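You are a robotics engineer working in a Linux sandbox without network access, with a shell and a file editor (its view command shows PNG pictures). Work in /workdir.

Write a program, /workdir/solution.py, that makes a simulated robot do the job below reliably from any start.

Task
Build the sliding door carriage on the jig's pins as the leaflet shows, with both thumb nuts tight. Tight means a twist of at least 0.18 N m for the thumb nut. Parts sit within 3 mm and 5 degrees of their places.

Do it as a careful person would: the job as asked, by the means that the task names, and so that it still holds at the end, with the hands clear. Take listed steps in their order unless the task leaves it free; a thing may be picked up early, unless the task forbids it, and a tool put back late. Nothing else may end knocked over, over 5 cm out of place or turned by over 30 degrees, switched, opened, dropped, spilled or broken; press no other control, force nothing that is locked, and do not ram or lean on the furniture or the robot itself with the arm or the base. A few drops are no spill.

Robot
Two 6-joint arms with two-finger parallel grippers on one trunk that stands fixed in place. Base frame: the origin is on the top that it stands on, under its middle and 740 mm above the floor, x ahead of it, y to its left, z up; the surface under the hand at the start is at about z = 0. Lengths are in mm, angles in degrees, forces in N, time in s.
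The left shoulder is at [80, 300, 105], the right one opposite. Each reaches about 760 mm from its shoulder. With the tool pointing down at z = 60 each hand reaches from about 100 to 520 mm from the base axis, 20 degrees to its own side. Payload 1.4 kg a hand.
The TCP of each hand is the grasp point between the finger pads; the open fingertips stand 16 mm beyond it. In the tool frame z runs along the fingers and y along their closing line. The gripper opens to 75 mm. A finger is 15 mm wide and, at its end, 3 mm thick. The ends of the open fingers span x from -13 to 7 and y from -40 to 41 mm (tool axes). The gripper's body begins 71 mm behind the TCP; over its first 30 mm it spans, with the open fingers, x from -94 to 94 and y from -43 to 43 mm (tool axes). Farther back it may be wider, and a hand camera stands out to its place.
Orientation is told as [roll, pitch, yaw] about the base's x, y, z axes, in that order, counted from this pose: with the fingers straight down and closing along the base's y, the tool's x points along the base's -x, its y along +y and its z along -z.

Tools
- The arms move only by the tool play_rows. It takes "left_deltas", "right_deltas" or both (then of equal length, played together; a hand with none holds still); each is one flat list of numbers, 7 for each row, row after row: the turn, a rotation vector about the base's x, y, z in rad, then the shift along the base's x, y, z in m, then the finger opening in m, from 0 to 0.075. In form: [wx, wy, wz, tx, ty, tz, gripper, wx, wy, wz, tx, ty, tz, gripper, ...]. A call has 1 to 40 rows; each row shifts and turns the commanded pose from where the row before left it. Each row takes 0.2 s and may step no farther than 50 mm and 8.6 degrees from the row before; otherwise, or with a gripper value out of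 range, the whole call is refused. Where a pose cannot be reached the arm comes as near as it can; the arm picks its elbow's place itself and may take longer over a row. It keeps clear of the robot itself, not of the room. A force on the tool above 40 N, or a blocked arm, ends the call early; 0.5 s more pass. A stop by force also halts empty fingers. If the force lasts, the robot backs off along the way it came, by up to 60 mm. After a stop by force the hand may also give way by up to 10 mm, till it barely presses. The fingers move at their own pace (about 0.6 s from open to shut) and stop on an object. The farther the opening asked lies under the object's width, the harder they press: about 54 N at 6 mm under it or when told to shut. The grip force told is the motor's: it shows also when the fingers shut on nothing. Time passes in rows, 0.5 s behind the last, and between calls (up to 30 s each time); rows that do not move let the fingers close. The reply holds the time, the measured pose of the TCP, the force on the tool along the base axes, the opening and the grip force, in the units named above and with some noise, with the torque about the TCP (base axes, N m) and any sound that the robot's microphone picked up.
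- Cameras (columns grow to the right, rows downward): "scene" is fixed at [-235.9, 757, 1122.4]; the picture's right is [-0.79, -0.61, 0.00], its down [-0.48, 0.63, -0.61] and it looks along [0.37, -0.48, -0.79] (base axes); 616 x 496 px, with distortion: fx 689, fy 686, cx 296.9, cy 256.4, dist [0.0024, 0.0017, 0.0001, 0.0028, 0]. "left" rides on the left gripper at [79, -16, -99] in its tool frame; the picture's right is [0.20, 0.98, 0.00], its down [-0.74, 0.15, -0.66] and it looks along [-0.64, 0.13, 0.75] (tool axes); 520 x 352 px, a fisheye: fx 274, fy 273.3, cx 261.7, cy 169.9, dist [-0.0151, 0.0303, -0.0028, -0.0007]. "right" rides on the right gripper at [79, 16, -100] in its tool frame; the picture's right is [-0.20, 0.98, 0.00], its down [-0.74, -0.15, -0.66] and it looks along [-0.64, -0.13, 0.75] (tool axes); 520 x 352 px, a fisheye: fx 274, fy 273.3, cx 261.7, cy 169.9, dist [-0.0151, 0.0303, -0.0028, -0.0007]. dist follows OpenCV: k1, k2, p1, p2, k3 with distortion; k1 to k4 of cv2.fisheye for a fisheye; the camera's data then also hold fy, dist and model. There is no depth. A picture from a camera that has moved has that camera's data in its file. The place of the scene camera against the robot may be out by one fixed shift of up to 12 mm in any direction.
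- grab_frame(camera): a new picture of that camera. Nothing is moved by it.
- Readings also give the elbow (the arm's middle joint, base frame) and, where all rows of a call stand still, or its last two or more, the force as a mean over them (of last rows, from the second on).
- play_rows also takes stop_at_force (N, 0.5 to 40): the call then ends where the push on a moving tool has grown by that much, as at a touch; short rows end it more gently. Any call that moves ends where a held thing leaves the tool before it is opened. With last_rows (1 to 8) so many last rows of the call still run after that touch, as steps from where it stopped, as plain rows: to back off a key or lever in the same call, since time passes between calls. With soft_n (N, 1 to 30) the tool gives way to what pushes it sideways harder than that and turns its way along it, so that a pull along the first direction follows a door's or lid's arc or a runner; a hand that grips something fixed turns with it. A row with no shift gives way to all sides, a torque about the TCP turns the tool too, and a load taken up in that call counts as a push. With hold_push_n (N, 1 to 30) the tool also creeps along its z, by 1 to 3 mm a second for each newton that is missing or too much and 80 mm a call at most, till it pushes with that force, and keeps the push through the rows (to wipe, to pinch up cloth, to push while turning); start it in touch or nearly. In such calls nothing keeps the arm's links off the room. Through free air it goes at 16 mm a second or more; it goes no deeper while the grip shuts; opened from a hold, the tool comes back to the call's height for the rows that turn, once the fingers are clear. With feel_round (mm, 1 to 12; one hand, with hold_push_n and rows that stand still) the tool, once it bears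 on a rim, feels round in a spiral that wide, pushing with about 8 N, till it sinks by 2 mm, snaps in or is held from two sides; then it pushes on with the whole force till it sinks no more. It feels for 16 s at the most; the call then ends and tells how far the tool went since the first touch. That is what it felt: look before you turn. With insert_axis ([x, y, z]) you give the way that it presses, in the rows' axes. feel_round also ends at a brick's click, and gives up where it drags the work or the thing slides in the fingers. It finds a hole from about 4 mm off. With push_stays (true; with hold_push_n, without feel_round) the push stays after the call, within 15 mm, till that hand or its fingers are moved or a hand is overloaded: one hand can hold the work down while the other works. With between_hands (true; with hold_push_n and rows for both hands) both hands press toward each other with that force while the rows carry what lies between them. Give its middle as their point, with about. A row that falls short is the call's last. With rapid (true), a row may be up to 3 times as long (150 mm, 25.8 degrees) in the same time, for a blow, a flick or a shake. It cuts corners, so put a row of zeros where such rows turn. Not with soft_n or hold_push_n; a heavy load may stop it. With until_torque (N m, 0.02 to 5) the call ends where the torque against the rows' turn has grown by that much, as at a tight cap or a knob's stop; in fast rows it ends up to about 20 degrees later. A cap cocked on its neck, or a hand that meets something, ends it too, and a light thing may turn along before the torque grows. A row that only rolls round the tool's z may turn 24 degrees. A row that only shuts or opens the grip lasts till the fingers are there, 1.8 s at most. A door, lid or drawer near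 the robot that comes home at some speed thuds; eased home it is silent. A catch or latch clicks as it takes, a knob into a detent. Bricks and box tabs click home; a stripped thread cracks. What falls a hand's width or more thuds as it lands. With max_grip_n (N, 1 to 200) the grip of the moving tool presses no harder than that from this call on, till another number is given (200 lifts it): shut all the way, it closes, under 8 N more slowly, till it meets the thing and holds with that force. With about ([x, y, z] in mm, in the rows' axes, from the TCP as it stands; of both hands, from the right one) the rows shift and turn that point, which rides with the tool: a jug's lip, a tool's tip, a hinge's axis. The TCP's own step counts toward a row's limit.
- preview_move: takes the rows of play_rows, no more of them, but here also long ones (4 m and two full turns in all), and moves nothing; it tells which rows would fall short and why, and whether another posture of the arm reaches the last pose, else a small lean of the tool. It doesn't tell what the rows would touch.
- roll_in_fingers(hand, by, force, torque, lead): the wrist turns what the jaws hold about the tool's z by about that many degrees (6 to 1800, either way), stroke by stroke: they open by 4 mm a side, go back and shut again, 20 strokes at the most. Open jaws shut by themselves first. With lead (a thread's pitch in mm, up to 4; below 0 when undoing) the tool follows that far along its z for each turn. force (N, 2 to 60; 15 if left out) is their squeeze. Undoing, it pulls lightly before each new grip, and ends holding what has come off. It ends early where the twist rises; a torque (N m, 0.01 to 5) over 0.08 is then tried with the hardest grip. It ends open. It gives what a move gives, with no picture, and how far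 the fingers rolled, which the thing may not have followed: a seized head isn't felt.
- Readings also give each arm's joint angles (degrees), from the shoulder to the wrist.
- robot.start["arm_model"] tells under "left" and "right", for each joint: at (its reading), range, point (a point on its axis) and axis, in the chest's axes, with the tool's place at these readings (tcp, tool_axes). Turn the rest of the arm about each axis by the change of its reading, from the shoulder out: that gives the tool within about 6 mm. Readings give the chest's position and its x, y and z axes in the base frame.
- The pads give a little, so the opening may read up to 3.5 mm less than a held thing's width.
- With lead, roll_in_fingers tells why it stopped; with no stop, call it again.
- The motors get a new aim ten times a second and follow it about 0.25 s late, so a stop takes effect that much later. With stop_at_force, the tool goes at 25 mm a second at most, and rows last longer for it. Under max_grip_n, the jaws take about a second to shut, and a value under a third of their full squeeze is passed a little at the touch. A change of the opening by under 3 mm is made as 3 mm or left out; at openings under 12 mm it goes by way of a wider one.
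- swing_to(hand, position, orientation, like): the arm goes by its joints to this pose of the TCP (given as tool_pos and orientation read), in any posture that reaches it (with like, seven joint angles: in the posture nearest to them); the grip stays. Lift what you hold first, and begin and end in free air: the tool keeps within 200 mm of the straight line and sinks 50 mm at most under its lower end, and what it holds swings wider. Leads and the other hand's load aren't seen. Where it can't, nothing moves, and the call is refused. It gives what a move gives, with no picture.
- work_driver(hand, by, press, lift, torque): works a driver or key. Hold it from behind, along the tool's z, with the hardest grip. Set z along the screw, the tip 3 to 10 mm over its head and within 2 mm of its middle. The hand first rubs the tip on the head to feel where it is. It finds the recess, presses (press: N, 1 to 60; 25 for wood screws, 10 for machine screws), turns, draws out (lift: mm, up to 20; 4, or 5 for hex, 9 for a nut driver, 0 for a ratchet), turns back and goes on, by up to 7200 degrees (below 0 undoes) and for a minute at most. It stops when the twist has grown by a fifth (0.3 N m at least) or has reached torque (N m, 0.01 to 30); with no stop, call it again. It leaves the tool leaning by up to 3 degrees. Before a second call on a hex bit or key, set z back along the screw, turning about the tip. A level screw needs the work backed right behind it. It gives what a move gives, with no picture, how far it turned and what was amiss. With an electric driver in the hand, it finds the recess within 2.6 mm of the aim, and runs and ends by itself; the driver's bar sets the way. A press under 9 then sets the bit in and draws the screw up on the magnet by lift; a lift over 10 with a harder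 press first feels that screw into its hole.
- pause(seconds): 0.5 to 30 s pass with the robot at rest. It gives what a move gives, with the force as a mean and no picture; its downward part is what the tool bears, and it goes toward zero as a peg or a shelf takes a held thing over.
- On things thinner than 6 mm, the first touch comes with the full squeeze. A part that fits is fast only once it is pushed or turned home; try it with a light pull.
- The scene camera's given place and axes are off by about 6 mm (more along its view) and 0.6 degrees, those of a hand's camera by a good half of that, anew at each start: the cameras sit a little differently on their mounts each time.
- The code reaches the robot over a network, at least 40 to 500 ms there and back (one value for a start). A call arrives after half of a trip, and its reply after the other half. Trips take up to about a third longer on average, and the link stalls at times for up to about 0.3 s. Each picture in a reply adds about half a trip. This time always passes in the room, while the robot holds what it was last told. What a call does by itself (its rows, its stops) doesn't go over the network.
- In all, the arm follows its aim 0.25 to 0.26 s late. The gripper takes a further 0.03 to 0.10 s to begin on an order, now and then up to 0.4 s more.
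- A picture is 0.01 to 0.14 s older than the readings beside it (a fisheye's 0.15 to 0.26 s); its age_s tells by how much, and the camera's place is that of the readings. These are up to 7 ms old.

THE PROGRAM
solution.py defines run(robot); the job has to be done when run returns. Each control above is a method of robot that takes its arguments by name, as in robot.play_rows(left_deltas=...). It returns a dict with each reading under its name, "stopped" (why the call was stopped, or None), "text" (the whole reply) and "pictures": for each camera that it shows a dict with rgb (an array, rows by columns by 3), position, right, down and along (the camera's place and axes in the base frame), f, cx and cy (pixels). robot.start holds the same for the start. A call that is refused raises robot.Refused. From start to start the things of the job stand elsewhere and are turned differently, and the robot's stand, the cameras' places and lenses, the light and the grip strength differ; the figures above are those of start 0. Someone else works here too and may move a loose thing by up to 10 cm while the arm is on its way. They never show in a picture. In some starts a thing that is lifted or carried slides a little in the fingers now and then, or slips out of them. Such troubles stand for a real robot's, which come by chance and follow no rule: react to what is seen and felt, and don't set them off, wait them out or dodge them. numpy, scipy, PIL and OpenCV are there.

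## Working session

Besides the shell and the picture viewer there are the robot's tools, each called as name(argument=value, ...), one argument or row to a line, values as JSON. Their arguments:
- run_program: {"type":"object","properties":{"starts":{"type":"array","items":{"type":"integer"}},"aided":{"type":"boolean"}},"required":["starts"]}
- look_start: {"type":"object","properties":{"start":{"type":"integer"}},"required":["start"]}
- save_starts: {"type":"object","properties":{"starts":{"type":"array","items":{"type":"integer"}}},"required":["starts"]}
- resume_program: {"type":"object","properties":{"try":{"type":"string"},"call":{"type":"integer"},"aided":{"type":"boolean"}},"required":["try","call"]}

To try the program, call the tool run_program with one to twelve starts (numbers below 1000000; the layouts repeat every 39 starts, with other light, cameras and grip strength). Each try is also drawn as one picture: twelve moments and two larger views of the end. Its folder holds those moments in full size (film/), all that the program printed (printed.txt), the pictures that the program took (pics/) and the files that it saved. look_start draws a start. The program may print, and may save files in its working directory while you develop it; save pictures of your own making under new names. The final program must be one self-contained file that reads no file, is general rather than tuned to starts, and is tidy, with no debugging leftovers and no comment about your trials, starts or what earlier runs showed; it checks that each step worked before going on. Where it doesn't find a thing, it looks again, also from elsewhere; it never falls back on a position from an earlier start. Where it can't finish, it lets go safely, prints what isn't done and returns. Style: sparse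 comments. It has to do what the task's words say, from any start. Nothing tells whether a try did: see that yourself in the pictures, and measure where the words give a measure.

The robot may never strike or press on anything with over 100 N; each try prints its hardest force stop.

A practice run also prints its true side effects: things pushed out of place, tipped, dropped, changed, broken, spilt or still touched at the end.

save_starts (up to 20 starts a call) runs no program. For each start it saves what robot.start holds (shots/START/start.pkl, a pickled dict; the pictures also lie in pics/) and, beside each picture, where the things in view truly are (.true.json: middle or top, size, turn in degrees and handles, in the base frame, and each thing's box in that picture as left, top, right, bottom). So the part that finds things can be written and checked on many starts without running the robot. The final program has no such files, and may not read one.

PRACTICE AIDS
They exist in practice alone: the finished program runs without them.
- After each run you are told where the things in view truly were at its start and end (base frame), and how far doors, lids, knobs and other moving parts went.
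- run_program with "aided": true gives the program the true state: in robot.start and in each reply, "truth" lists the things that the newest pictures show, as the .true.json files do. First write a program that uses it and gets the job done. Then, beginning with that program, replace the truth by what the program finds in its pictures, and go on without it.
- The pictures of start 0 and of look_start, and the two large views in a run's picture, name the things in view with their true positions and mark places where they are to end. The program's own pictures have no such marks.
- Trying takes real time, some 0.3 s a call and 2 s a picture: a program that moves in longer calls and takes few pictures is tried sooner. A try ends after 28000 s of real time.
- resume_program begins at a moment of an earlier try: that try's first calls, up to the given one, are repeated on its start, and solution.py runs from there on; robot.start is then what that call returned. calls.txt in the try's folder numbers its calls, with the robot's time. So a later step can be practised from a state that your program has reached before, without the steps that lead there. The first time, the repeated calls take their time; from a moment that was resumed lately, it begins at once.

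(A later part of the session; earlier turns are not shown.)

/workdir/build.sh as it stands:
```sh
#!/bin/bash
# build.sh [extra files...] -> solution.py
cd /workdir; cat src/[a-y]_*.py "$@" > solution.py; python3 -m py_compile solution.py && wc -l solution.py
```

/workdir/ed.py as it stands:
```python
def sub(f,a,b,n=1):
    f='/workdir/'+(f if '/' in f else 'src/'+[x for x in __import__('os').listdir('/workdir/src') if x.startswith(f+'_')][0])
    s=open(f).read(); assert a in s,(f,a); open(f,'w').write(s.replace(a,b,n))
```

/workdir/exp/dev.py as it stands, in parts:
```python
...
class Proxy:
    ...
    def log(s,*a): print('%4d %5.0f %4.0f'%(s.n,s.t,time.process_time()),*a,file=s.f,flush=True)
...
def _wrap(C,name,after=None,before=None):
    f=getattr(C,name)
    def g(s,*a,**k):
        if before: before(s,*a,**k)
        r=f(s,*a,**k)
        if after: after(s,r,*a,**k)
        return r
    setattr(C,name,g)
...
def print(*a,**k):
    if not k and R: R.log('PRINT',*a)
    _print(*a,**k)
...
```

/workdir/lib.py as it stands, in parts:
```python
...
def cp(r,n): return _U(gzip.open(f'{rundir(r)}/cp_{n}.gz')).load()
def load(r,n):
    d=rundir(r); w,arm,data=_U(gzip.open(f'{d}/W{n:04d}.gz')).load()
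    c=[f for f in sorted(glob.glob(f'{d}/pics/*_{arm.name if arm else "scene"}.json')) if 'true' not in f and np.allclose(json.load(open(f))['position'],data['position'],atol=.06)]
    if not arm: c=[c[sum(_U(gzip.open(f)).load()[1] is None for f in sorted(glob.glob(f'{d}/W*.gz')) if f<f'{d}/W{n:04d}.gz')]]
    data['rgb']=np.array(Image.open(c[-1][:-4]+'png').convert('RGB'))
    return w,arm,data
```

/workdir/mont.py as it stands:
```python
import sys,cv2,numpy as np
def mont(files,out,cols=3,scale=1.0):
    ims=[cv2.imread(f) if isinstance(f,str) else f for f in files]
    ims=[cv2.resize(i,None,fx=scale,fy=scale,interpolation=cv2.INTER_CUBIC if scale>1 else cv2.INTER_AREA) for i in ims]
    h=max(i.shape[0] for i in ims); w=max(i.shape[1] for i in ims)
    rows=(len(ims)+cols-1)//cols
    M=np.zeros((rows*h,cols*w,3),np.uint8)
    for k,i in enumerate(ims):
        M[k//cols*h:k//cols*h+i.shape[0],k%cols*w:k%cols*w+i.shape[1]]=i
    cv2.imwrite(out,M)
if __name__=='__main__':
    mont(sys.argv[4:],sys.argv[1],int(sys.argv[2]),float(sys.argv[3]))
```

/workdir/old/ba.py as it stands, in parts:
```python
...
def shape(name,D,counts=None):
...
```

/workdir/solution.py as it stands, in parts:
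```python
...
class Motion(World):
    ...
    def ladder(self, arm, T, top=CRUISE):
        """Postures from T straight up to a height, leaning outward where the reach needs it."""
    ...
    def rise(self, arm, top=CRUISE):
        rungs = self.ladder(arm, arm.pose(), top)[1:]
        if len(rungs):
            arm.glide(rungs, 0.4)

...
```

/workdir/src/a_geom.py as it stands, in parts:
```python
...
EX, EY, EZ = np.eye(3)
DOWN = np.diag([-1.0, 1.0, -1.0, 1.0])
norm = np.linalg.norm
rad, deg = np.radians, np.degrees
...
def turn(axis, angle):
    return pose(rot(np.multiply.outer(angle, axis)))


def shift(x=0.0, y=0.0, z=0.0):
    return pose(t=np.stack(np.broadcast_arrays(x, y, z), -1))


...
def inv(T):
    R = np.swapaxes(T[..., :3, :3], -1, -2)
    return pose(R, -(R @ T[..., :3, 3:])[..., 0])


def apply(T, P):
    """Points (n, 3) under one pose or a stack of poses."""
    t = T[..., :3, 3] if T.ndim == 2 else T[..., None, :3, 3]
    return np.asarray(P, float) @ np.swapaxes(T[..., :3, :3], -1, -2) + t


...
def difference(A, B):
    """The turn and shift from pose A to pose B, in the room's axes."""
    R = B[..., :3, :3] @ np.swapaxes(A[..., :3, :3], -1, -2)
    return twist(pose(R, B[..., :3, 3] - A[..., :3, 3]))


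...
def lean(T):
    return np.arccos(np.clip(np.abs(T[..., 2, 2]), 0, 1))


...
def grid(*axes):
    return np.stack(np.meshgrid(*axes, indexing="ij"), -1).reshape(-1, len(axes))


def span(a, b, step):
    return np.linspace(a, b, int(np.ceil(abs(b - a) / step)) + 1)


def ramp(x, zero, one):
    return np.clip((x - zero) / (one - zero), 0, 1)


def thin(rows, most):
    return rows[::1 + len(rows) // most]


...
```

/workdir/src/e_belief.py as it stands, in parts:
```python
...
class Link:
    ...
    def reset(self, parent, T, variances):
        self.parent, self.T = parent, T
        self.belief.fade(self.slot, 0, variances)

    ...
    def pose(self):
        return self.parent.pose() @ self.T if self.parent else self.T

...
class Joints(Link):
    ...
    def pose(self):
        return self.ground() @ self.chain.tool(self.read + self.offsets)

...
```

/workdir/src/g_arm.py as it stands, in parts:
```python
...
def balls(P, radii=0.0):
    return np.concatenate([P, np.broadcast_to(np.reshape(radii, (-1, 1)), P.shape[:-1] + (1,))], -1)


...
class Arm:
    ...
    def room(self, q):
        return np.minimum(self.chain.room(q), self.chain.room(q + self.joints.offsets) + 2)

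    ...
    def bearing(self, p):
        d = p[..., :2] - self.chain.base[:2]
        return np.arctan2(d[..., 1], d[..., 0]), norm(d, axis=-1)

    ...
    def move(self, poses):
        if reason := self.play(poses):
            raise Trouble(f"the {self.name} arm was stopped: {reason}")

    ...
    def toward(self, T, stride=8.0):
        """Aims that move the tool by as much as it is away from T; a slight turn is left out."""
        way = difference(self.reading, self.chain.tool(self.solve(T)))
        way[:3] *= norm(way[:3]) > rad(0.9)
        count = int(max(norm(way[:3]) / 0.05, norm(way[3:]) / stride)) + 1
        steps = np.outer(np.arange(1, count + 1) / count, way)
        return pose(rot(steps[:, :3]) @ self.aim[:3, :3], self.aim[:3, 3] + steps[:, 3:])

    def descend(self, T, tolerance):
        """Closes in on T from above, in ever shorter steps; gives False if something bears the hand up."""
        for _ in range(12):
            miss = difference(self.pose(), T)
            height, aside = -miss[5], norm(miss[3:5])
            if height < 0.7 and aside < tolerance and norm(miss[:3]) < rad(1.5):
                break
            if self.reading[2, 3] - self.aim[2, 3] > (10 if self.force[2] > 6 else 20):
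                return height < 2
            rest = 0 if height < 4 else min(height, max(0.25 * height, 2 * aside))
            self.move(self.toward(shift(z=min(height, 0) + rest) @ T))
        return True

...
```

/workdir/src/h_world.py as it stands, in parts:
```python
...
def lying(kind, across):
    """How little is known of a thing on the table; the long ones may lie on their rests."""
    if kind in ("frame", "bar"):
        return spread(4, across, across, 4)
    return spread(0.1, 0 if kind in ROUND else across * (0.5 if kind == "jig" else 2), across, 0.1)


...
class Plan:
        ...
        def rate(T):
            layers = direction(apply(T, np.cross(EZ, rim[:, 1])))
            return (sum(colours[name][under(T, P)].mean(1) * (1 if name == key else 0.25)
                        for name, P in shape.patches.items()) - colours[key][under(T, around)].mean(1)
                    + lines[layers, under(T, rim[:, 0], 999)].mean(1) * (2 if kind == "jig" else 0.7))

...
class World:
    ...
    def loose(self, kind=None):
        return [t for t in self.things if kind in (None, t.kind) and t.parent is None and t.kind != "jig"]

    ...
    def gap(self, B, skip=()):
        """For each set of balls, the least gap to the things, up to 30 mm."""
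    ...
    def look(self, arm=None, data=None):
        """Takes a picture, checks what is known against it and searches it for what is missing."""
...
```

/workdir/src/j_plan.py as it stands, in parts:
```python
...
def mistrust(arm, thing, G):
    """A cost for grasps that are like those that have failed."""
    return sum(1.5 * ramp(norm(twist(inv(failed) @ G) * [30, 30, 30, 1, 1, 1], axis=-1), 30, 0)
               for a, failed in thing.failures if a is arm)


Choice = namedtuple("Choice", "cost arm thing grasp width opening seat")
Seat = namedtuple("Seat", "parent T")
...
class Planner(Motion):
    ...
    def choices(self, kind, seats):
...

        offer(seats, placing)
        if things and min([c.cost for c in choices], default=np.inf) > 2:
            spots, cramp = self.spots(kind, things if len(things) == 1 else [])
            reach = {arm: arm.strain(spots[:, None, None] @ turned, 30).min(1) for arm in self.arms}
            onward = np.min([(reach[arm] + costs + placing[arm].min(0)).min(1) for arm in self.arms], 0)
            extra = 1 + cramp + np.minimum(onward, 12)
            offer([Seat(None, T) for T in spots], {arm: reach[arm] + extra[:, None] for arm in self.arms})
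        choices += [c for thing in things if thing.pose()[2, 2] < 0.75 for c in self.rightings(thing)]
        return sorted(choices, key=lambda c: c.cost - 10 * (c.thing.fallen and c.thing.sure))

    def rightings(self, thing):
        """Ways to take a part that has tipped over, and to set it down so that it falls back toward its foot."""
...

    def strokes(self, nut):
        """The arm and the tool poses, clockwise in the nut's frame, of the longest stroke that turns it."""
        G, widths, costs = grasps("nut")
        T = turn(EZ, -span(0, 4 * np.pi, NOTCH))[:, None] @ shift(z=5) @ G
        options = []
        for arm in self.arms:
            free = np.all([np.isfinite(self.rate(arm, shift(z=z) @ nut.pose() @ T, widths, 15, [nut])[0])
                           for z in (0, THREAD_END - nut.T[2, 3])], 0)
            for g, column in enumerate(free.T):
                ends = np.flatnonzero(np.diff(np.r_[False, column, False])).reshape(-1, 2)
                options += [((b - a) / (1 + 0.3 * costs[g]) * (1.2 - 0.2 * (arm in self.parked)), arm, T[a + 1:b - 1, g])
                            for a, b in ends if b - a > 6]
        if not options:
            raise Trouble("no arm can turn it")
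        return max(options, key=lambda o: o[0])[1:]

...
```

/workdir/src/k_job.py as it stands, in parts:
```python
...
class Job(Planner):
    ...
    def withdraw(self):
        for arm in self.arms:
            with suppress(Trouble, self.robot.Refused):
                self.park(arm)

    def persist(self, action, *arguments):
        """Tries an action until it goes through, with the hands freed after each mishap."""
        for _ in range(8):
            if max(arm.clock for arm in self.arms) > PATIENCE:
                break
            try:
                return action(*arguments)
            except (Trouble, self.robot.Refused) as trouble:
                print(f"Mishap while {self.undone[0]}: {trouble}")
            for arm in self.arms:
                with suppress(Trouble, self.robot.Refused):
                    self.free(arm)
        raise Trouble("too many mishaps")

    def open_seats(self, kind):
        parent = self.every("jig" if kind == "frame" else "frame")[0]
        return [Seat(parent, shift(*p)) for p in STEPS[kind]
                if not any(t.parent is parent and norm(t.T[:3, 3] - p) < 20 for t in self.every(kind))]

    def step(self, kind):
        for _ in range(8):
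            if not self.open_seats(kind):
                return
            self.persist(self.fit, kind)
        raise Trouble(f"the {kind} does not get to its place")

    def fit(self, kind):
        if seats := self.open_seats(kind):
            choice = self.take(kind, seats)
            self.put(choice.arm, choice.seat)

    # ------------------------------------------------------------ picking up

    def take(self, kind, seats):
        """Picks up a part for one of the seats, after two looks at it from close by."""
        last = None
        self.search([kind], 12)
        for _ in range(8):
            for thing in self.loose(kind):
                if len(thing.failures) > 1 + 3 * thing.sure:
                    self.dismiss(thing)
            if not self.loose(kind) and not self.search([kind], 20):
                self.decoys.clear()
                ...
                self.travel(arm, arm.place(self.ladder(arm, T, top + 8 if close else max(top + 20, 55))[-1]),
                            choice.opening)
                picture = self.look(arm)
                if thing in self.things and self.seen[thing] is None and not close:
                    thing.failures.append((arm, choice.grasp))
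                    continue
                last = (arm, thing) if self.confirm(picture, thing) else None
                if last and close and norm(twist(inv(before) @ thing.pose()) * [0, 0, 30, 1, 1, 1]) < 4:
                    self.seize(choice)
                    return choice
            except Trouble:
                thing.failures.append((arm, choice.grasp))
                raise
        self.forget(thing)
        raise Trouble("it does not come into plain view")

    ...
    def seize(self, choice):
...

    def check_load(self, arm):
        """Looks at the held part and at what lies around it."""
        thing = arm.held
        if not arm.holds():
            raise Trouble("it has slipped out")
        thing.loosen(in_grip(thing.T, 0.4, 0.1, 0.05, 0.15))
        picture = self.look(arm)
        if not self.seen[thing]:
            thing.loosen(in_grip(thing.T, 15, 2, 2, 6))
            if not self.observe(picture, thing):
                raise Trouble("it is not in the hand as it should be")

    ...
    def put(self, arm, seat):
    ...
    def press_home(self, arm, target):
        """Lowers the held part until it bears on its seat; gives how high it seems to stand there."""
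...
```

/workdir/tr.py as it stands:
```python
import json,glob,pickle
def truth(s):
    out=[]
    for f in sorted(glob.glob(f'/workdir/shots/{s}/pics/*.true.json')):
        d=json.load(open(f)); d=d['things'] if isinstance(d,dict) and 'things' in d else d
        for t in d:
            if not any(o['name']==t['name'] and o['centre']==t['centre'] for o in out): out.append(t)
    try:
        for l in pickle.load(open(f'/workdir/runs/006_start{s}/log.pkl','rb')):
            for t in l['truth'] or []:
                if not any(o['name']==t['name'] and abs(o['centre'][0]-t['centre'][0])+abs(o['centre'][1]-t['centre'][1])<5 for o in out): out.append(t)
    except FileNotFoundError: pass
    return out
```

```bash
cd /workdir && cat src/b_shapes.py; ls runs/020_start38 | grep -v '^[LW]'; cat lib.py; python3 - <<'E'
import json,glob
for s in (38,77,116,194):
    f=glob.glob(f'shots/{s}/pics/*scene.true.json')+glob.glob(f'shots/{s}/*scene.true.json')
    if f:
        d=json.load(open(f[0])); 
        L=d if isinstance(d,list) else d.get('things',d)
        print(s,[(t.get('name')[:14],[round(v) for v in (t.get('middle') or t.get('top'))[:2]]) for t in L])
E
```

```text
# ---------------------------------------------------------------- shapes

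class Shape:
    """Boxes (x0, x1, y0, y1, z0, z1) and upright cylinders (x, y, r, z0, z1), by colour.

    Slots (x0, x1, y0, y1, z) and bores (x, y, r, z) are the rims of its holes; `rounded`
    boxes stand in for pieces without sharp edges.
    """

    def __init__(self, solids, slots=(), bores=(), rounded=None, step=2.0):
        sharp = [s for group in solids.values() for s in group]
        solids = {**solids, **(rounded or {})}
        every = [s for group in solids.values() for s in group]
        self.boxes = np.array([s for s in every if len(s) == 6], float).reshape(-1, 3, 2)
        self.cylinders = np.array([s for s in every if len(s) == 5], float).reshape(-1, 5)
        self.step = step
        self._sample_edges(sharp, slots, bores)
        self.skin = np.vstack([self._fill(s, max(2 * step, 4), 0) for s in every])
        self.skin = self.skin[self.distance(self.skin) > -0.1]
        self.centre = (self.skin.min(0) + self.skin.max(0)) / 2
        self.radius = norm(self.skin - self.centre, axis=1).max()
        self.height = self.skin[:, 2].max()
        self.patches = {}
        for colour, group in solids.items():
            P = np.vstack([self._fill(s, 1.6 * step, 1.5) for s in group])
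            P = P[self.distance(P + 2 * EZ) > 0]
            for x0, x1, y0, y1, _ in slots:
                P = P[(np.abs(P[:, 0]) > (x1 - x0) / 2 + 1) | (np.abs(P[:, 1]) > (y1 - y0) / 2 + 1)]
            for x, y, r, _ in bores:
                P = P[norm(P[:, :2] - (x, y), axis=1) > r + 0.5]
            self.patches[colour] = P[::1 + len(P) // 150]

    @staticmethod
    def _fill(s, step, inset):
        if len(s) == 6:
            return grid(span(s[0] + inset, s[1] - inset, step),
                        span(s[2] + inset, s[3] - inset, step), span(s[4], s[5], step))
        x, y, r, z0, z1 = s
        return np.vstack([grid([0], span(z0, z1, step))[:, [0, 0, 1]] +
                          (x + q * np.cos(a), y + q * np.sin(a), 0)
                          for q in span(0, r - inset, step)
                          for a in span(0, 2 * np.pi, step / max(q, 0.1))[1:]])

    def _sample_edges(self, solids, slots, bores):
        rows = []

        def line(p, q, a, b):
            length = norm(q - p)
            for t in span(1.5, length - 1.5, self.step) if length > 4 else [length / 2]:
                rows.append([p + (q - p) * t / length, (q - p) / length, a, b])

        def ring(x, y, r, z, up, out):
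            for a in span(0, 2 * np.pi, min(self.step / r, 0.4))[1:]:
                e = np.array([np.cos(a), np.sin(a), 0])
                rows.append([e * r + (x, y, z), np.cross(EZ, e), EZ * up, e * out])

        for s in solids:
            if len(s) == 5:
                ring(*s[:3], s[4], 1, 1)
                ring(*s[:4], -1, 1)
                continue
            for k, si, sj in grid([0, 1, 2], [0, 1], [0, 1]):
                (e, ei, ej), b = np.roll(np.eye(3), -k, 0), np.roll(np.reshape(s, (3, 2)), -k, 0)
                p = ei * b[1, si] + ej * b[2, sj]
                line(p + e * b[0, 0], p + e * b[0, 1], ei * (2 * si - 1), ej * (2 * sj - 1))
        outer = len(rows)
        for x0, x1, y0, y1, z in slots:
            c = np.array([[x0, y0, 0], [x1, y0, 0], [x1, y1, 0], [x0, y1, 0]], float)
            for k in range(4):
                line(c[k - 1] + z * EZ, c[k] + z * EZ, EZ, 0 * EZ)
                line(c[k - 1], c[k], -EZ, 0 * EZ)
        for x, y, r, z in bores:
            ring(x, y, r, z, 1, 0)
            ring(x, y, r, 0, -1, 0)
        P, T, A, B = np.swapaxes(np.array(rows), 0, 1)
        sides = np.array([a * A + b * B for a, b in grid([1, -1], [1, -1])])
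        free = np.array([self.distance(P + 0.1 * s) > 0 for s in sides])
        keep = (free.sum(0) % 2 == 1) | (np.arange(len(P)) >= outer)
        out = unit((sides * free[..., None]).sum(0))
        self.edges = np.stack([P, T, out], 1)[keep]

    def distance(self, P):
        """Signed distance of points from the solid."""
        d = np.full(P.shape[:-1], np.inf)
        gaps = [np.abs(P - b.mean(1)) - np.ptp(b, axis=1) / 2 for b in self.boxes]
        gaps += [np.stack([np.hypot(P[..., 0] - x, P[..., 1] - y) - r,
                           np.abs(P[..., 2] - (z0 + z1) / 2) - (z1 - z0) / 2], -1)
                 for x, y, r, z0, z1 in self.cylinders]
        for g in gaps:
            d = np.minimum(d, norm(np.maximum(g, 0), axis=-1) + np.minimum(g.max(-1), 0))
        return d

    def hides(self, P, eye):
        """Which points lie behind the solid, seen from eye."""
        D = eye - P
        D = np.where(np.abs(D) < 1e-9, 1e-9, D)
        hit = np.zeros(len(P), bool)
        for b in self.boxes:
            t0, t1 = (b[:, 0] - P) / D, (b[:, 1] - P) / D
            hit |= np.minimum(t0, t1).max(1).clip(0) < np.maximum(t0, t1).min(1).clip(None, 1)
        for x, y, r, z0, z1 in self.cylinders:
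            o = P[:, :2] - (x, y)
            a, b = (D[:, :2] ** 2).sum(1), (o * D[:, :2]).sum(1)
            w = np.sqrt(np.maximum(b * b - a * ((o * o).sum(1) - r * r), 0))
            t0, t1 = (z0 - P[:, 2]) / D[:, 2], (z1 - P[:, 2]) / D[:, 2]
            hit |= (np.maximum((-b - w) / a, np.minimum(t0, t1)).clip(0) <
                    np.minimum((-b + w) / a, np.maximum(t0, t1)).clip(None, 1))
        return hit

    def outline(self, eye):
        """Point, tangent and outward direction of the edges that face eye."""
        rows = [self.edges]
        for x, y, r, z0, z1 in self.cylinders[self.cylinders[:, 2] < 20]:
            d = eye[:2] - (x, y)
            for side in (-1, 1):
                a = np.arctan2(d[1], d[0]) + side * np.arccos(min(1, r / norm(d)))
                e = np.array([np.cos(a), np.sin(a), 0])
                rows += [[[e * r + (x, y, z), EZ, e]] for z in span(z0, z1, self.step)[1:-1]]
        E = np.vstack(rows)
        return E[~self.hides(E[:, 0] + 0.15 * E[:, 2], eye)]


def box(x, y, z0, z1, at=(0, 0)):
    return at[0] - x, at[0] + x, at[1] - y, at[1] + y, z0, z1


BOTH = (-1, 1)
STUD, TAB, PIN = 43.0, 77.0, 60.0
SHAPES = {
    "jig": Shape({"plywood": [(-125, 125, -60, 65.5, 0, 18)],
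                  "beech": [(-125, 125, 43.4, 65.5, 18, 30)]
                  + [(s * PIN, 27.8, 3, 18, 32) for s in BOTH]},
                 bores=[(s * 113.5, y, 3.4, 18) for s in BOTH for y in (-48, 30.4)], step=3.5),
    "frame": Shape({"steel": [box(85, 26, 0, 8), box(4.5, 7.8, 8, 19.7)]
                    + [box(12, 12, 0, 5, (s * PIN, 38)) for s in BOTH]
                    + [box(2.5, 7.8, 8, 19.7, (s * TAB, 0)) for s in BOTH]
                    + [(s * STUD, 0, 4, 8, 43.2) for s in BOTH]},
                   bores=[(s * PIN, 39.1, 4.7, 5) for s in BOTH], step=2.5),
    "bush": Shape({"brass": [(0, 0, 10.8, 0, 3), (0, 0, 7, 3, 18.8)]}, bores=[(0, 0, 4.6, 18.8)], step=1.5),
    "wheel": Shape({"white": [(0, 0, 22, 2, 14.9), (0, 0, 10, 0, 2)]}, bores=[(0, 0, 7.6, 14.9)]),
    "block": Shape({"red": [box(13, 18, 0, 18), (-8, 8, -36, -18, 0, 11)]},
                   slots=[(-5.55, 5.55, -8.6, 8.6, 18)]),
    "wiper": Shape({"orange": [(-12, 9, -17, 17, 0, 18)], "felt": [(-22, -12, -20, 20, 2, 16)]},
                   slots=[(-3.55, 3.55, -8.55, 8.55, 18)]),
    "buffer": Shape({"blue": [(-9, 12, -17, 17, 0, 18)]}, slots=[(-3.55, 3.55, -8.55, 8.55, 18)],
                    rounded={"black": [(12, 26, -8, 8, 1, 17)]}),
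    "bar": Shape({"aluminium": [box(85, 14, 0, 5), box(18, 3.8, 5, 17)]},
                 bores=[(s * STUD, 0, 4.7, 5) for s in BOTH], step=2.5),
    "nut": Shape({"black": [(0, 0, 13.9, 4.6, 16.1), (0, 0, 8.8, 0, 4.6)]}, bores=[(0, 0, 4.55, 16.1)], step=1.5),
    "rests": Shape({"beech": [box(6, 50, 0, 10.2, (-301 + s * 51.5, -80.3)) for s in BOTH]
                    + [box(6, 25, 0, 10.2, (300.7 + s * 61.3, -100.3)) for s in BOTH]
                    + [box(45.5, 5, 0, 6, (-301, -80.6)), box(55.3, 5, 0, 6, (300.7, -100.8))]}, step=4),
    "leaflet": Shape({"paper": [(-210, 210, 0, 302, -1.5, 0)]},
                     rounded={"stand": [(-205, 205, 0, 270, -150, -3)]}, step=10),
}
ROUND = ("bush", "wheel", "nut")
TWO_FACED = ("wiper", "buffer")


calls.txt
cp_101.gz
cp_65.gz
film
film.png
log.txt
pics
printed.txt
solution.py
import glob,pickle,sys,time
exec(''.join(open(f).read() for f in sorted(glob.glob('/workdir/src/[a-y]_*.py'))))
from mont import mont
from tr import truth
np.set_printoptions(linewidth=200,suppress=True,precision=2)
def start(s): return pickle.load(open(f'/workdir/shots/{s}/start.pkl','rb'))
class Fake:
    def __init__(s,k): s.start=start(k)
KIND={'carriage frame':'frame','axle bush':'bush','grooved door wheel':'wheel','anti-jump block':'block','end buffer':'buffer','track wiper':'wiper','cover bar':'bar','thumb nut':'nut','leaflet':'leaflet'}
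OFF=dict(frame=(0,12),block=(0,-9),buffer=(8.5,0),wiper=(-6.5,0),leaflet=(0,96))
def tpose(t):
    o=OFF.get(KIND[t['name']],(0,0)); return flat(t['centre'][0],t['centre'][1],rad(t['yaw']))@shift(-o[0],-o[1])
def draw(w,p,s=1.5,things=None):
    a=p.rgb[...,::-1].copy(); a[p.hidden>0]=a[p.hidden>0]*.7+[60,0,40]
    a=cv2.resize(a.clip(0,255).astype(np.uint8),None,fx=s,fy=s,interpolation=cv2.INTER_CUBIC)
    for t in things or w.things:
        T=inv(p.camera.pose())@t.pose(); E=w.sight(p,t.shape,T,t).edges(T)
        for u,v in p.project(apply(T,E[:,0])): cv2.circle(a,(int(((u+.5)*s-.5)*8),int(((v+.5)*s-.5)*8)),5,(0,255,0),-1,cv2.LINE_AA,3)
    return cv2.rotate(a,cv2.ROTATE_180) if p.fisheye else a
def label(a,t): cv2.putText(a,str(t),(5,25),0,.8,(0,0,255),2); return a
import gzip,json,os
from PIL import Image
class _U(pickle.Unpickler):
    def persistent_load(s,k): return None if k=='R' else SHAPES[k]
    def find_class(s,m,n): return globals()[n] if m=='sol' else super().find_class(m,n)
def rundir(r): return glob.glob(f'/workdir/runs/{r}')[0]
def cp(r,n): return _U(gzip.open(f'{rundir(r)}/cp_{n}.gz')).load()
def load(r,n):
    d=rundir(r); w,arm,data=_U(gzip.open(f'{d}/W{n:04d}.gz')).load()
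    c=[f for f in sorted(glob.glob(f'{d}/pics/*_{arm.name if arm else "scene"}.json')) if 'true' not in f and np.allclose(json.load(open(f))['position'],data['position'],atol=.06)]
    if not arm: c=[c[sum(_U(gzip.open(f)).load()[1] is None for f in sorted(glob.glob(f'{d}/W*.gz')) if f<f'{d}/W{n:04d}.gz')]]
    data['rgb']=np.array(Image.open(c[-1][:-4]+'png').convert('RGB'))
    return w,arm,dataTraceback (most recent call last):
  File "<stdin>", line 7, in <module>
TypeError: 'NoneType' object is not subscriptable
```

```bash
cd /workdir && cat tr.py; python3 - <<'E'
from tr import truth
for s in (38,77,116,194):
    try: print(s,[(t['name'][:12],[round(v) for v in t['centre'][:2]]) for t in truth(s)])
    except Exception as e: print(s,e)
E
tail -5 runs/020_start38/log.txt; grep -n CHECKPOINT runs/020_start38/log.txt; cat runs/020_start38/printed.txt | head -20
```

```text
import json,glob,pickle
def truth(s):
    out=[]
    for f in sorted(glob.glob(f'/workdir/shots/{s}/pics/*.true.json')):
        d=json.load(open(f)); d=d['things'] if isinstance(d,dict) and 'things' in d else d
        for t in d:
            if not any(o['name']==t['name'] and o['centre']==t['centre'] for o in out): out.append(t)
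    try:
        for l in pickle.load(open(f'/workdir/runs/006_start{s}/log.pkl','rb')):
            for t in l['truth'] or []:
                if not any(o['name']==t['name'] and abs(o['centre'][0]-t['centre'][0])+abs(o['centre'][1]-t['centre'][1])<5 for o in out): out.append(t)
    except FileNotFoundError: pass
    return out
38 [('carriage fra', [427, 87]), ('axle bush', [702, 125]), ('grooved door', [761, -47]), ('axle bush', [212, -38]), ('grooved door', [329, 87]), ('anti-jump bl', [113, -128]), ('end buffer', [14, -92]), ('track wiper', [516, -185]), ('cover bar', [192, 178]), ('thumb nut', [564, -108]), ('thumb nut', [204, -229]), ('leaflet', [454, -364])]
77 [('carriage fra', [427, 87]), ('axle bush', [702, 125]), ('grooved door', [761, -47]), ('axle bush', [212, -38]), ('grooved door', [329, 87]), ('anti-jump bl', [113, -128]), ('end buffer', [14, -92]), ('track wiper', [516, -185]), ('cover bar', [192, 178]), ('thumb nut', [564, -108]), ('thumb nut', [204, -229]), ('leaflet', [454, -364])]
116 [('carriage fra', [427, 87]), ('axle bush', [702, 125]), ('grooved door', [761, -47]), ('axle bush', [212, -38]), ('grooved door', [329, 87]), ('anti-jump bl', [113, -128]), ('end buffer', [14, -92]), ('track wiper', [516, -185]), ('cover bar', [192, 178]), ('thumb nut', [564, -108]), ('thumb nut', [204, -229]), ('leaflet', [454, -364])]
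194 [('carriage fra', [427, 87]), ('axle bush', [702, 125]), ('grooved door', [761, -47]), ('axle bush', [212, -38]), ('grooved door', [329, 87]), ('anti-jump bl', [113, -128]), ('end buffer', [14, -92]), ('track wiper', [516, -185]), ('cover bar', [192, 178]), ('thumb nut', [564, -108]), ('thumb nut', [204, -229]), ('leaflet', [454, -364])]
 656  1461  303 look s jig:0.90 fra:0.87 bar:0.93 blo:0.74 wip:0.86 buf:0.00 whe:0.92 whe:0.85 nut:0.87 nut:0.81 bus:0.61 res:0.92 lea:0.96 
 656  1461  303 plan bush none
 656  1461  303 PRINT Mishap while fitting the bush: it is not found within reach
 656  1461  303 PRINT Stopped (too many mishaps). Not done: fitting the bush, fitting the wheel, fitting the block, fitting the wiper, fitting the buffer, fitting the bar, fitting the nut, tightening the nuts.
 658  1466  303 END pics 204
36:  65   143   34 CHECKPOINT frame
66: 101   186   36 CHECKPOINT bush
Mishap while fitting the bush: it is not found within reach
Mishap while fitting the bush: it is not found within reach
Mishap while fitting the bush: it is not found within reach
Mishap while fitting the bush: it is not found within reach
Mishap while fitting the bush: it is not found within reach
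Mishap while fitting the bush: it is not found within reach
Mishap while fitting the bush: it is not found within reach
Mishap while fitting the bush: it is not found within reach
Stopped (too many mishaps). Not done: fitting the bush, fitting the wheel, fitting the block, fitting the wiper, fitting the buffer, fitting the bar, fitting the nut, tightening the nuts.
```

View /workdir/runs/020_start38/film.png

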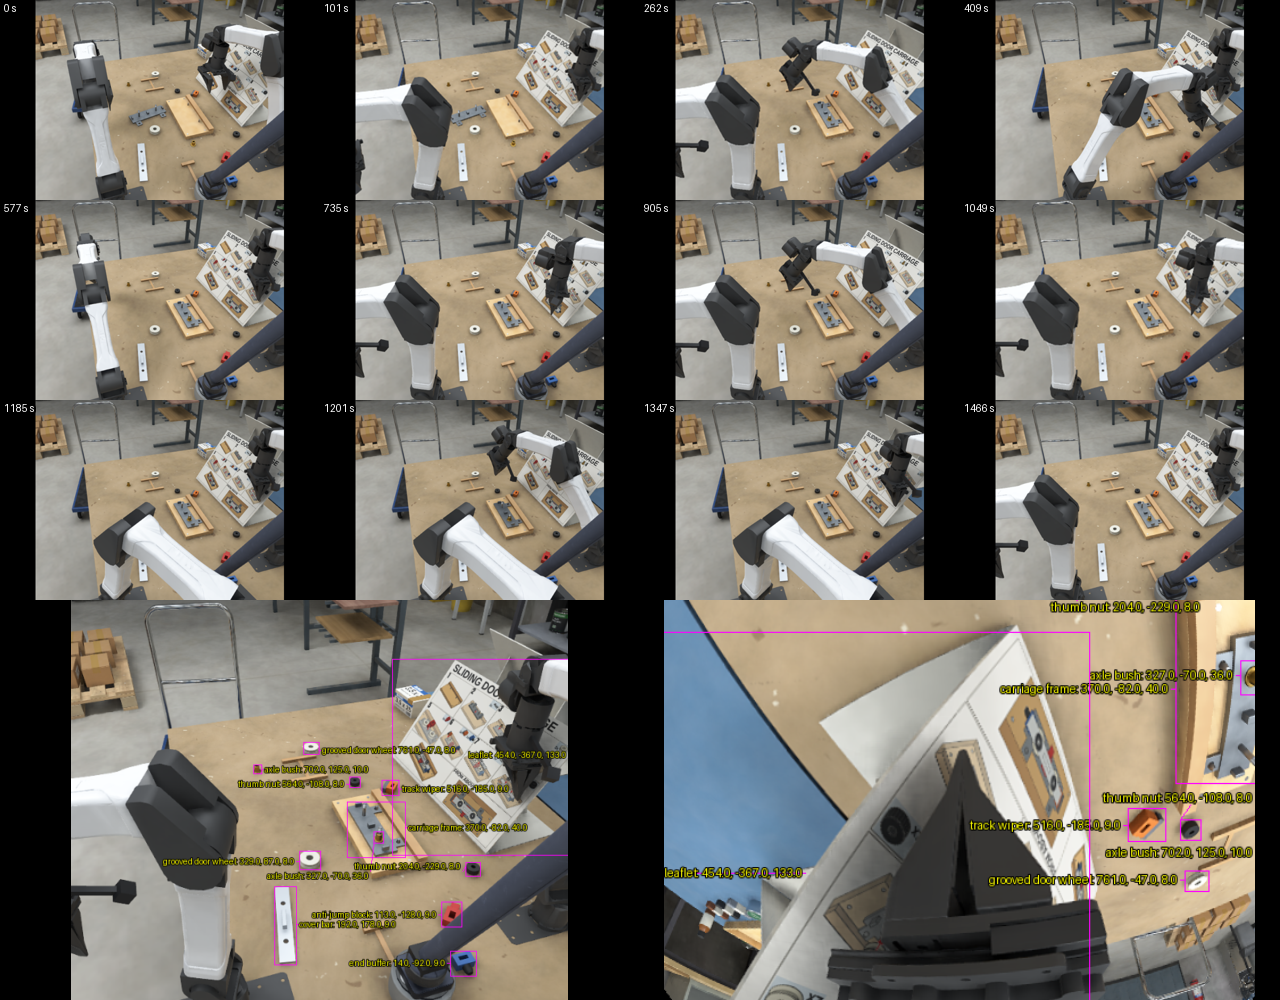

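```bash
cd /workdir && cp -r src old/src_024 && cat ed.py && sed -n 1,140p src/a_geom.py | grep -v '^$' | head -130
```

```text
def sub(f,a,b,n=1):
    f='/workdir/'+(f if '/' in f else 'src/'+[x for x in __import__('os').listdir('/workdir/src') if x.startswith(f+'_')][0])
    s=open(f).read(); assert a in s,(f,a); open(f,'w').write(s.replace(a,b,n))
"""Builds the sliding door carriage on its jig, guided by the cameras.
Lengths are in mm and angles in rad. A twist is (rotation vector, shift).
"""
from collections import namedtuple
from contextlib import suppress
from functools import cached_property
import cv2
import numpy as np
from scipy.spatial import cKDTree
from scipy.spatial.distance import cdist
from scipy.spatial.transform import Rotation
EX, EY, EZ = np.eye(3)
DOWN = np.diag([-1.0, 1.0, -1.0, 1.0])
norm = np.linalg.norm
rad, deg = np.radians, np.degrees
rng = np.random.default_rng(0)
class Trouble(Exception):
    """A step that went wrong and may be tried again."""
# ---------------------------------------------------------------- geometry
def pose(R=np.eye(3), t=(0, 0, 0)):
    R, t = np.asarray(R, float), np.asarray(t, float)
    T = np.zeros(np.broadcast_shapes(R.shape[:-2], t.shape[:-1]) + (4, 4))
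    T[..., :3, :3], T[..., :3, 3], T[..., 3, 3] = R, t, 1
    return T
def rot(v):
    v = np.asarray(v, float)
    if v.ndim == 1:
        return cv2.Rodrigues(v)[0]
    return Rotation.from_rotvec(v.reshape(-1, 3)).as_matrix().reshape(v.shape + (3,))
def turn(axis, angle):
    return pose(rot(np.multiply.outer(angle, axis)))
def shift(x=0.0, y=0.0, z=0.0):
    return pose(t=np.stack(np.broadcast_arrays(x, y, z), -1))
def flat(x, y, yaw=0.0, z=0.0):
    return shift(x, y, z) @ turn(EZ, yaw)
def inv(T):
    R = np.swapaxes(T[..., :3, :3], -1, -2)
    return pose(R, -(R @ T[..., :3, 3:])[..., 0])
def apply(T, P):
    """Points (n, 3) under one pose or a stack of poses."""
    t = T[..., :3, 3] if T.ndim == 2 else T[..., None, :3, 3]
    return np.asarray(P, float) @ np.swapaxes(T[..., :3, :3], -1, -2) + t
def nudge(v):
    v = np.asarray(v, float)
    return pose(rot(v[..., :3]), v[..., 3:])
def twist(T):
    turns = Rotation.from_matrix(T[..., :3, :3].reshape(-1, 3, 3)).as_rotvec()
    return np.concatenate([turns.reshape(T.shape[:-2] + (3,)), T[..., :3, 3]], -1)
def difference(A, B):
    """The turn and shift from pose A to pose B, in the room's axes."""
    R = B[..., :3, :3] @ np.swapaxes(A[..., :3, :3], -1, -2)
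    return twist(pose(R, B[..., :3, 3] - A[..., :3, 3]))
def between(A, B, part):
    return A @ nudge(np.multiply.outer(part, twist(inv(A) @ B)))
def adjoint(T):
    R = T[:3, :3]
    return np.block([[R, np.zeros((3, 3))], [np.cross(T[:3, 3], R.T).T, R]])
def spread(tilt, yaw, across, up):
    """Variances of a twist, from deviations in degrees and mm."""
    return np.r_[rad([tilt, tilt, yaw]), across, across, up] ** 2
def heading(T):
    return np.arctan2(T[..., 1, 0], T[..., 0, 0])
def lean(T):
    return np.arccos(np.clip(np.abs(T[..., 2, 2]), 0, 1))
def wrap(a, period=2 * np.pi):
    return (a + period / 2) % period - period / 2
def unit(v):
    return v / (norm(v, axis=-1, keepdims=True) + 1e-12)
def orthonormal(R):
    u, _, vt = np.linalg.svd(np.asarray(R, float))
    return u @ vt
def grid(*axes):
    return np.stack(np.meshgrid(*axes, indexing="ij"), -1).reshape(-1, len(axes))
def span(a, b, step):
    return np.linspace(a, b, int(np.ceil(abs(b - a) / step)) + 1)
def ramp(x, zero, one):
    return np.clip((x - zero) / (one - zero), 0, 1)
def thin(rows, most):
    return rows[::1 + len(rows) // most]
def piecewise(function, rows):
    return np.concatenate([function(part) for part in np.array_split(rows, 1 + len(rows) // 2000)])
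def densify(points, step):
    return np.vstack([points[:1]] + [np.linspace(a, b, int(np.abs(b - a).max() / step) + 2)[1:]
                                     for a, b in zip(points, points[1:])])
```

```bash
cd /workdir && python3 - <<'E'
from ed import sub
sub('j','''        choices += [c for thing in things if thing.pose()[2, 2] < 0.75 for c in self.rightings(thing)]
''','''        choices += [c for thing in things if thing.pose()[2, 2] < 0.75 for c in self.rightings(thing)]
        choices = choices or [c for thing in things for c in self.drags(thing)]
''')
sub('j','''    def strokes(self, nut):''','''    def drags(self, thing):
        """Ways to draw a part under one fingertip toward where it can be gripped; they have no width."""
        skin, middle = apply(thing.pose(), thing.shape.skin), apply(thing.pose(), thing.shape.centre)
        top = skin[norm((skin - middle)[:, :2], axis=1) < 23]
        top = top[top[:, 2] > top[:, 2].max() - 1]
        ways = pose(t=turn(EZ, span(0, 2 * np.pi, 0.2)[1:])[:, None, :3, 0] * span(0, 72, 9)[:, None])
        gaps = self.gap(balls(apply(ways, thin(skin, 200))), [thing])
        out = np.min([arm.bearing(middle + ways[:, -1, :3, 3])[1] for arm in self.arms], 0)
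        cramp = np.maximum(np.abs(out - 340), 120) / 20 + 2 * ramp(gaps[:, -1], 25, 0) + ramp(gaps.min(1), 10, 0)
        cramp[gaps.min(1) < min(gaps[0, 0] - 1, 3)] = np.inf
        for arm in self.arms:
            swing, out = arm.bearing(top)
            for inward, tilt, roll in grid([0, 0.6], rad(span(-25, 75, 5)), rad([-90, 90])):
                R = turn(EZ, swing.mean()) @ turn(EY, -tilt) @ turn(EZ, roll) @ DOWN
                spot = (1 - inward) * top.mean(0) + inward * top[out.argmin()]
                T = shift(*spot) @ R @ shift(1, np.copysign(40, R[2, 1]), -16)
                cost = cramp + self.rate(arm, ways[:, ::4] @ T, 75, 10, [thing])[0].max(1)
                if np.isfinite(cost.min()):
                    G = inv(thing.pose()) @ T
                    yield Choice(cost.min() + 1.5 * inward + mistrust(arm, thing, G), arm, thing, G, 0, 75.0,
                                 Seat(None, ways[cost.argmin(), -1] @ thing.pose()))

    def strokes(self, nut):''')
sub('k','''            self.put(choice.arm, choice.seat)

''','''            if choice.arm.held:
                self.put(choice.arm, choice.seat)

''')
sub('k','''        """Picks up a part for one of the seats, after two looks at it from close by."""''','''        """Picks up a part for one of the seats or else draws it nearer, after two looks from close by."""''')
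sub('k','''                    self.seize(choice)
''','''                    (self.seize if choice.width else self.drag)(choice)
''')
sub('k','''    def check_load(self, arm):''','''    def drag(self, choice):
        arm, thing = choice.arm, choice.thing
        T = thing.pose() @ choice.grasp
        arm.descend(shift(z=4) @ T, 1.5)
        self.press_home(arm, lambda height: shift(z=height) @ T)
        way = difference(thing.pose(), choice.seat.T)[3:]
        thing.reset(None, choice.seat.T, lying(thing.kind, 8))
        arm.move(arm.toward(shift(*way - 5 * EZ) @ arm.pose(), 4))
        self.rise(arm)
        self.look(arm)

    def check_load(self, arm):''')
sub('k','''        for _ in range(8):
            if not self.open_seats(kind):''','''        for _ in range(12):
            if not self.open_seats(kind):''')
E
cat > t42.py <<'E'
from lib import *
w=cp('020_start38',101)
for kind in ('bush','wheel'):
    for t in w.loose(kind):
        t0=time.time(); cs=sorted(w.drags(t),key=lambda c:c.cost)
        print(kind,t.pose()[:3,3].round(),len(cs),'%.1fs'%(time.time()-t0))
        for c in cs[:3]:
            T=t.pose()@c.grasp
            print('   %.2f'%c.cost,c.arm.name,'tilt %.0f'%deg(lean(T)),T[:3,3].round(),'->',c.seat.T[:3,3].round(),'ladder',len(w.ladder(c.arm,T)),c.arm.room(w.ladder(c.arm,T)).round(1))
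E
export OMP_NUM_THREADS=1 OPENBLAS_NUM_THREADS=1; python3 t42.py
```

```text
bush [211. -37.  -0.] 146 14.0s
   6.14 right tilt 0 [192. -72.  35.] -> [239.  30.  -0.] ladder 6 [31.3 27.8 24.3 20.8 17.3 17.1]
   6.15 left tilt 0 [194.  -1.  35.] -> [239.  30.  -0.] ladder 6 [28.5 26.6 23.3 20.  16.7 16.4]
   6.15 right tilt 0 [231.  -2.  35.] -> [171. -97.  -0.] ladder 6 [27.4 24.4 21.2 17.9 14.6 14.3]
bush [702. 128.  -0.] 26 2.2s
   16.32 left tilt 50 [715. 125.  60.] -> [632. 142.  -0.] ladder 5 [9.7 8.8 7.7 6.3 4.6]
   16.33 left tilt 50 [715. 123.  60.] -> [632. 142.  -0.] ladder 5 [9.9 9.1 8.  6.6 5. ]
   16.83 left tilt 55 [712. 126.  61.] -> [632. 142.  -0.] ladder 5 [13.8 13.2 12.5 11.7 10.7]
wheel [329.  89.   0.] 140 11.3s
   6.14 right tilt 0 [307.  56.  31.] -> [258. 103.   0.] ladder 6 [17.2 14.1 10.9  7.5  3.9  2.6]
   6.15 left tilt 0 [297. 113.  31.] -> [399. 103.   0.] ladder 6 [31.2 29.  25.6 22.3 18.9 17.8]
   6.15 left tilt 0 [361.  66.  31.] -> [258. 103.   0.] ladder 6 [23.5 22.8 19.9 16.6 13.3 12.2]
wheel [761. -45.  -0.] 6 1.4s
   24.17 right tilt 75 [757. -48.  58.] -> [ 721. -105.   -0.] ladder 5 [6.6 6.4 6.  5.4 5.1]
   24.21 right tilt 75 [756. -46.  58.] -> [ 721. -105.   -0.] ladder 5 [6.5 6.3 5.9 5.3 5.1]
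   24.70 right tilt 70 [747. -50.  58.] -> [ 721. -105.   -0.] ladder 4 [7.2 6.8 6.2 5.6]
```

```bash
cd /workdir && cat > exp/r38.py <<'E'
def _go(w):
    w.undone.pop(0) if w.undone[0].endswith('frame') else None
    for k in ('bush','wheel'): w.step(k)
    w.withdraw()
RESUME=('/workdir/runs/020_start38/cp_101.gz',_go)
_wrap(Job,'drag',lambda w,r,c:R.log('DRAGGED',c.thing.pose()[:3,3],w.seen.get(c.thing)),lambda w,c:R.log('DRAG'))
_wrap(Arm,'move',lambda a,r,p:a.opening==75 and R.log('    mv',a.pose()[:3,3],'lag',difference(a.aim,a.reading)[3:],'F',a.force))
E
./build.sh exp/dev.py exp/r38.py; sed -n 95,104p runs/020_start38/calls.txt | cut -c1-100
```

```text
2195 solution.py
95 180.0 s play_rows
96 180.8 s play_rows
97 181.6 s play_rows
98 182.4 s play_rows
99 183.6 s play_rows
100 185.6 s play_rows
101 185.6 s grab_frame
102 186.9 s preview_move
103 193.5 s play_rows
104 193.6 s preview_move
```

resume_program(
  try="020_start38",
  call=101,
)

```text
start 38: the program ran to its end; ended at 755 s after 338 calls; force stops 0; side effects: none; picture: runs/025_start38/film.png
truly, at the start (base frame, mm): carriage frame middle [427.0, 87.0, 22.0], turned 101.0 degrees; axle bush middle [702.0, 125.0, 10.0], turned -135.0 degrees; grooved door wheel middle [761.0, -47.0, 8.0], turned -102.0 degrees; axle bush middle [212.0, -38.0, 10.0], turned -82.0 degrees; grooved door wheel middle [329.0, 87.0, 8.0], turned 21.0 degrees; anti-jump block middle [113.0, -128.0, 9.0], turned 45.0 degrees; end buffer middle [14.0, -92.0, 9.0], turned 179.0 degrees; track wiper middle [516.0, -185.0, 9.0], turned -133.0 degrees; cover bar middle [192.0, 178.0, 9.0], turned -11.0 degrees; thumb nut middle [564.0, -108.0, 8.0], turned -76.0 degrees; thumb nut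 middle [204.0, -229.0, 8.0], turned -109.0 degrees; leaflet middle [454.0, -364.0, 133.0], turned -177.0 degrees
truly, at the end (base frame, mm): carriage frame middle [370.0, -82.0, 40.0], turned -180.0 degrees; axle bush middle [702.0, 126.0, 10.0], turned -135.0 degrees; grooved door wheel middle [761.0, -47.0, 8.0], turned -102.0 degrees; axle bush middle [327.0, -70.0, 36.0], turned -97.0 degrees; grooved door wheel middle [329.0, 87.0, 8.0], turned 21.0 degrees; anti-jump block middle [113.0, -128.0, 9.0], turned 45.0 degrees; end buffer middle [14.0, -92.0, 9.0], turned 179.0 degrees; track wiper middle [516.0, -185.0, 9.0], turned -133.0 degrees; cover bar middle [192.0, 178.0, 9.0], turned -11.0 degrees; thumb nut middle [564.0, -108.0, 8.0], turned -76.0 degrees; thumb nut middle [204.0, -229.0, 8.0], turned -109.0 degrees; leaflet middle [454.0, -368.0, 133.0], turned -176.0 degrees
Traceback (most recent call last):
  File "solution.py", line 2175, in run
    w=_U(gzip.open(RESUME[0])).load(); R.n=int(RESUME[0].split('_')[-1][:-3]); RESUME[1](w)
                                                                               ~~~~~~~~~^^^
  File "solution.py", line 2191, in _go
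    for k in ('bush','wheel'): w.step(k)
                               ~~~~~~^^^
  File "solution.py", line 2115, in g
    r=f(s,*a,**k)
  File "solution.py", line 1812, in step
    raise Trouble(f"the {kind} does not get to its place")
sol.Trouble: the bush does not get to its place
```

```bash
cd /workdir; awk '/PUT/{f=1} f' runs/025_start38/log.txt | head -75 | cut -c1-170
```

```text
 157   242    6 PUT bush [43.08 -0.36  8.01] tilt 0.4 yaw 165.0
 157   242    6 plan bush 4.20 left [701.9 127.7  -0. ] tilt 45 w14/30 seat [-43.   0.   8.]
 164   258    8 look l whe:0.47 bus:0.54 res:0.64 
 164   258   11 plan bush 16.33 left [702.1 127.8  -0. ] tilt 50 w0/75 RELAY [631. 142.  -0.]
 165   267   11     mv [716.7  124.02  61.32] lag [ 1.49 -0.85  1.57] F [ 1.  -0.4  0.3]
 168   268   11 look l whe:0.44 bus:0.77 res:0.67 
 168   268   11 DRAG
 168   268   11   descended [-0.42 -0.27  0.55] [ 0.37 -0.41 -3.05]
 168   268   11 home
 169   269   11     mv [716.63 124.52  60.26] lag [ 1.29 -1.07  3.46] F [0.7 0.3 0.3]
 170   270   11     mv [716.63 124.62  60.77] lag [ 1.29 -0.97  0.96] F [ 1.3 -0.7  2.1]
 170   270   11 homed 0.6
 171   274   11     mv [643.24 140.05  48.82] lag [-0.78  0.72 -6.24] F [ 1.3 -0.5  0.7]
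 172   276   11     mv [641.77 140.46 112.29] lag [-1.48  0.41 -8.86] F [-2.3  0.8 -0.4]
 175   278   11 look l whe:0.56 bus:0.00 res:0.65 
 175   278   11 DRAGGED [631.45 141.8   -0.  ] 0.0
 175   278   12 plan bush 1.68 left [631.5 141.8  -0. ] tilt 35 w14/30 seat [-43.   0.   8.]
 179   284   12   forget bush [631. 142.  -0.] 2
 179   284   12   plant bush [701. 129.  -0.] 0 
 179   284   12 look l whe:0.54 nut:0.51 bus:0.00 res:0.71 bus:0.67 
 179   284   15 plan bush 16.27 left [701.1 128.6  -0. ] tilt 50 w0/75 RELAY [630. 143.  -0.]
 180   293   15     mv [712.23 122.62  77.84] lag [-1.43 -2.1  -0.45] F [ 0.1 -0.3  0.9]
 183   295   15 look l bus:0.76 
 183   295   18 plan bush 16.39 left [702.8 128.4  -0. ] tilt 50 w0/75 RELAY [632. 142.  -0.]
 184   299   18     mv [713.72 122.6   68.86] lag [-1.99 -1.43  0.69] F [-1.6 -0.3 -0.7]
 187   300   18 look l bus:0.70 
 187   300   18 DRAG
 188   301   18     mv [716.89 125.3   69.98] lag [0.01 0.49 1.84] F [-5.1  1.5  0.1]
 189   302   18     mv [716.67 123.94  68.51] lag [1.04 0.4  2.9 ] F [-1.4  0.5  0.2]
 190   303   18     mv [715.06 124.71  61.78] lag [ 0.44  1.07 -1.23] F [ 0.8  0.  -0.2]
 190   303   18   descended [-0.03 -0.04  0.13] [-0.53  0.75 -1.92]
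 190   303   18 home
 191   304   18     mv [715.15 123.92  61.57] lag [0.27 0.65 1.59] F [-0.6  0.8  0.3]
 192   304   18     mv [715.05 123.92  61.88] lag [ 0.17  0.65 -1.11] F [-0.5 -0.4 -0.4]
 192   304   18 homed 1.9
 193   309   18     mv [646.07 138.28  52.68] lag [ 1.67  0.85 -5.38] F [ 1.   0.2 -0.2]
 194   311   19     mv [645.97 140.28 112.3 ] lag [-0.16  1.91 -8.93] F [-2.1 -0.1 -1.2]
 197   312   19 look l bus:0.00 
 197   312   19 DRAGGED [632.19 142.43  -0.02] 0.0
 197   312   19 plan bush 1.68 left [632.2 142.4  -0. ] tilt 35 w14/30 seat [-43.   0.   8.]
 201   318   19   forget bush [632. 142.  -0.] 2
 201   318   20   plant bush [702. 127.  -0.] -0 
 201   318   20 look l whe:0.62 bus:0.00 res:0.73 bus:0.63 
 201   318   22 plan bush 16.36 left [702.1 127.3  -0. ] tilt 50 w0/75 RELAY [632. 141.  -0.]
 204   332   22     mv [715.81 126.5   81.66] lag [0.65 1.79 3.  ] F [-0.3 -0.3  0.7]
 207   333   23 look l whe:0.49 bus:0.67 res:0.71 
 207   333   25 plan bush 16.39 left [702.8 127.4  -0. ] tilt 50 w0/75 RELAY [632. 141.  -0.]
 210   347   25     mv [716.17 122.05  72.23] lag [ 0.79 -1.02  4.02] F [ 0.4 -0.1 -0.4]
 213   348   25 look l bus:0.64 
 213   348   26 DRAG
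 214   349   26     mv [713.81 122.91  61.61] lag [-1.35 -0.9  -2.95] F [ 2.3 -0.1  0.5]
 215   350   26     mv [717.   123.79  65.56] lag [ 0.04 -0.23  1.  ] F [-4.   1.  -0.8]
 216   351   26     mv [716.5  123.83  63.78] lag [0.96 0.49 1.08] F [ 2.8 -1.3  0.5]
 216   351   26   descended [ 0.34 -0.36  0.03] [0.93 0.77 0.06]
 216   351   26 home
 217   352   26     mv [717.27 123.6   61.3 ] lag [2.22 0.59 1.61] F [-2.6  0.8  0.2]
 218   352   26     mv [717.64 122.54  61.5 ] lag [ 3.48 -0.24  4.83] F [ 1.8 -0.9 -0.4]
 219   353   26     mv [716.76 121.04  61.6 ] lag [ 2.58 -1.74  1.93] F [-0.2 -0.2  0.1]
 219   353   26 homed 1.8
 220   357   26     mv [643.3  137.63  47.45] lag [-0.33  0.83 -7.23] F [1.5 0.  1. ]
 221   360   26     mv [643.04 138.39 111.05] lag [ -0.25   0.65 -10.13] F [-0.8  1.4  0.3]
 224   361   26 look l bus:0.00 
 224   361   26 DRAGGED [632.2  141.44  -0.01] 0.0
 224   361   26 plan bush 1.68 left [632.2 141.4  -0. ] tilt 35 w14/30 seat [-43.   0.   8.]
 228   368   26   forget bush [632. 141.  -0.] 2
 228   368   27   plant bush [702. 127.  -0.] 0 
 228   368   27 look l whe:0.62 bus:0.00 res:0.73 bus:0.61 
 228   368   29 plan bush 16.33 left [701.8 127.3  -0. ] tilt 50 w0/75 RELAY [631. 141.  -0.]
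 231   380   29     mv [715.47 125.65  82.69] lag [0.65 0.95 4.1 ] F [0.7 0.4 0. ]
 234   382   30 look l whe:0.40 bus:0.66 res:0.68 
 234   382   33 plan bush 16.39 left [702.6 127.3  -0. ] tilt 50 w0/75 RELAY [632. 141.  -0.]
 237   395   33     mv [714.94 120.91  71.92] lag [-0.2  -2.11  3.78] F [0.6 0.3 0.5]
 240   397   33 look l bus:0.70 
 240   397   33 DRAG
 241   398   33     mv [715.3  122.83  68.26] lag [-0.17 -1.5   1.7 ] F [0.3 0.5 0.7]
```

```bash
cd /workdir && python3 mont.py v/m.png 2 0.8 runs/025_start38/L0168.jpg runs/025_start38/L0187.jpg runs/025_start38/L0213.jpg runs/025_start38/L0175.jpg
```

```text
(no output)
```

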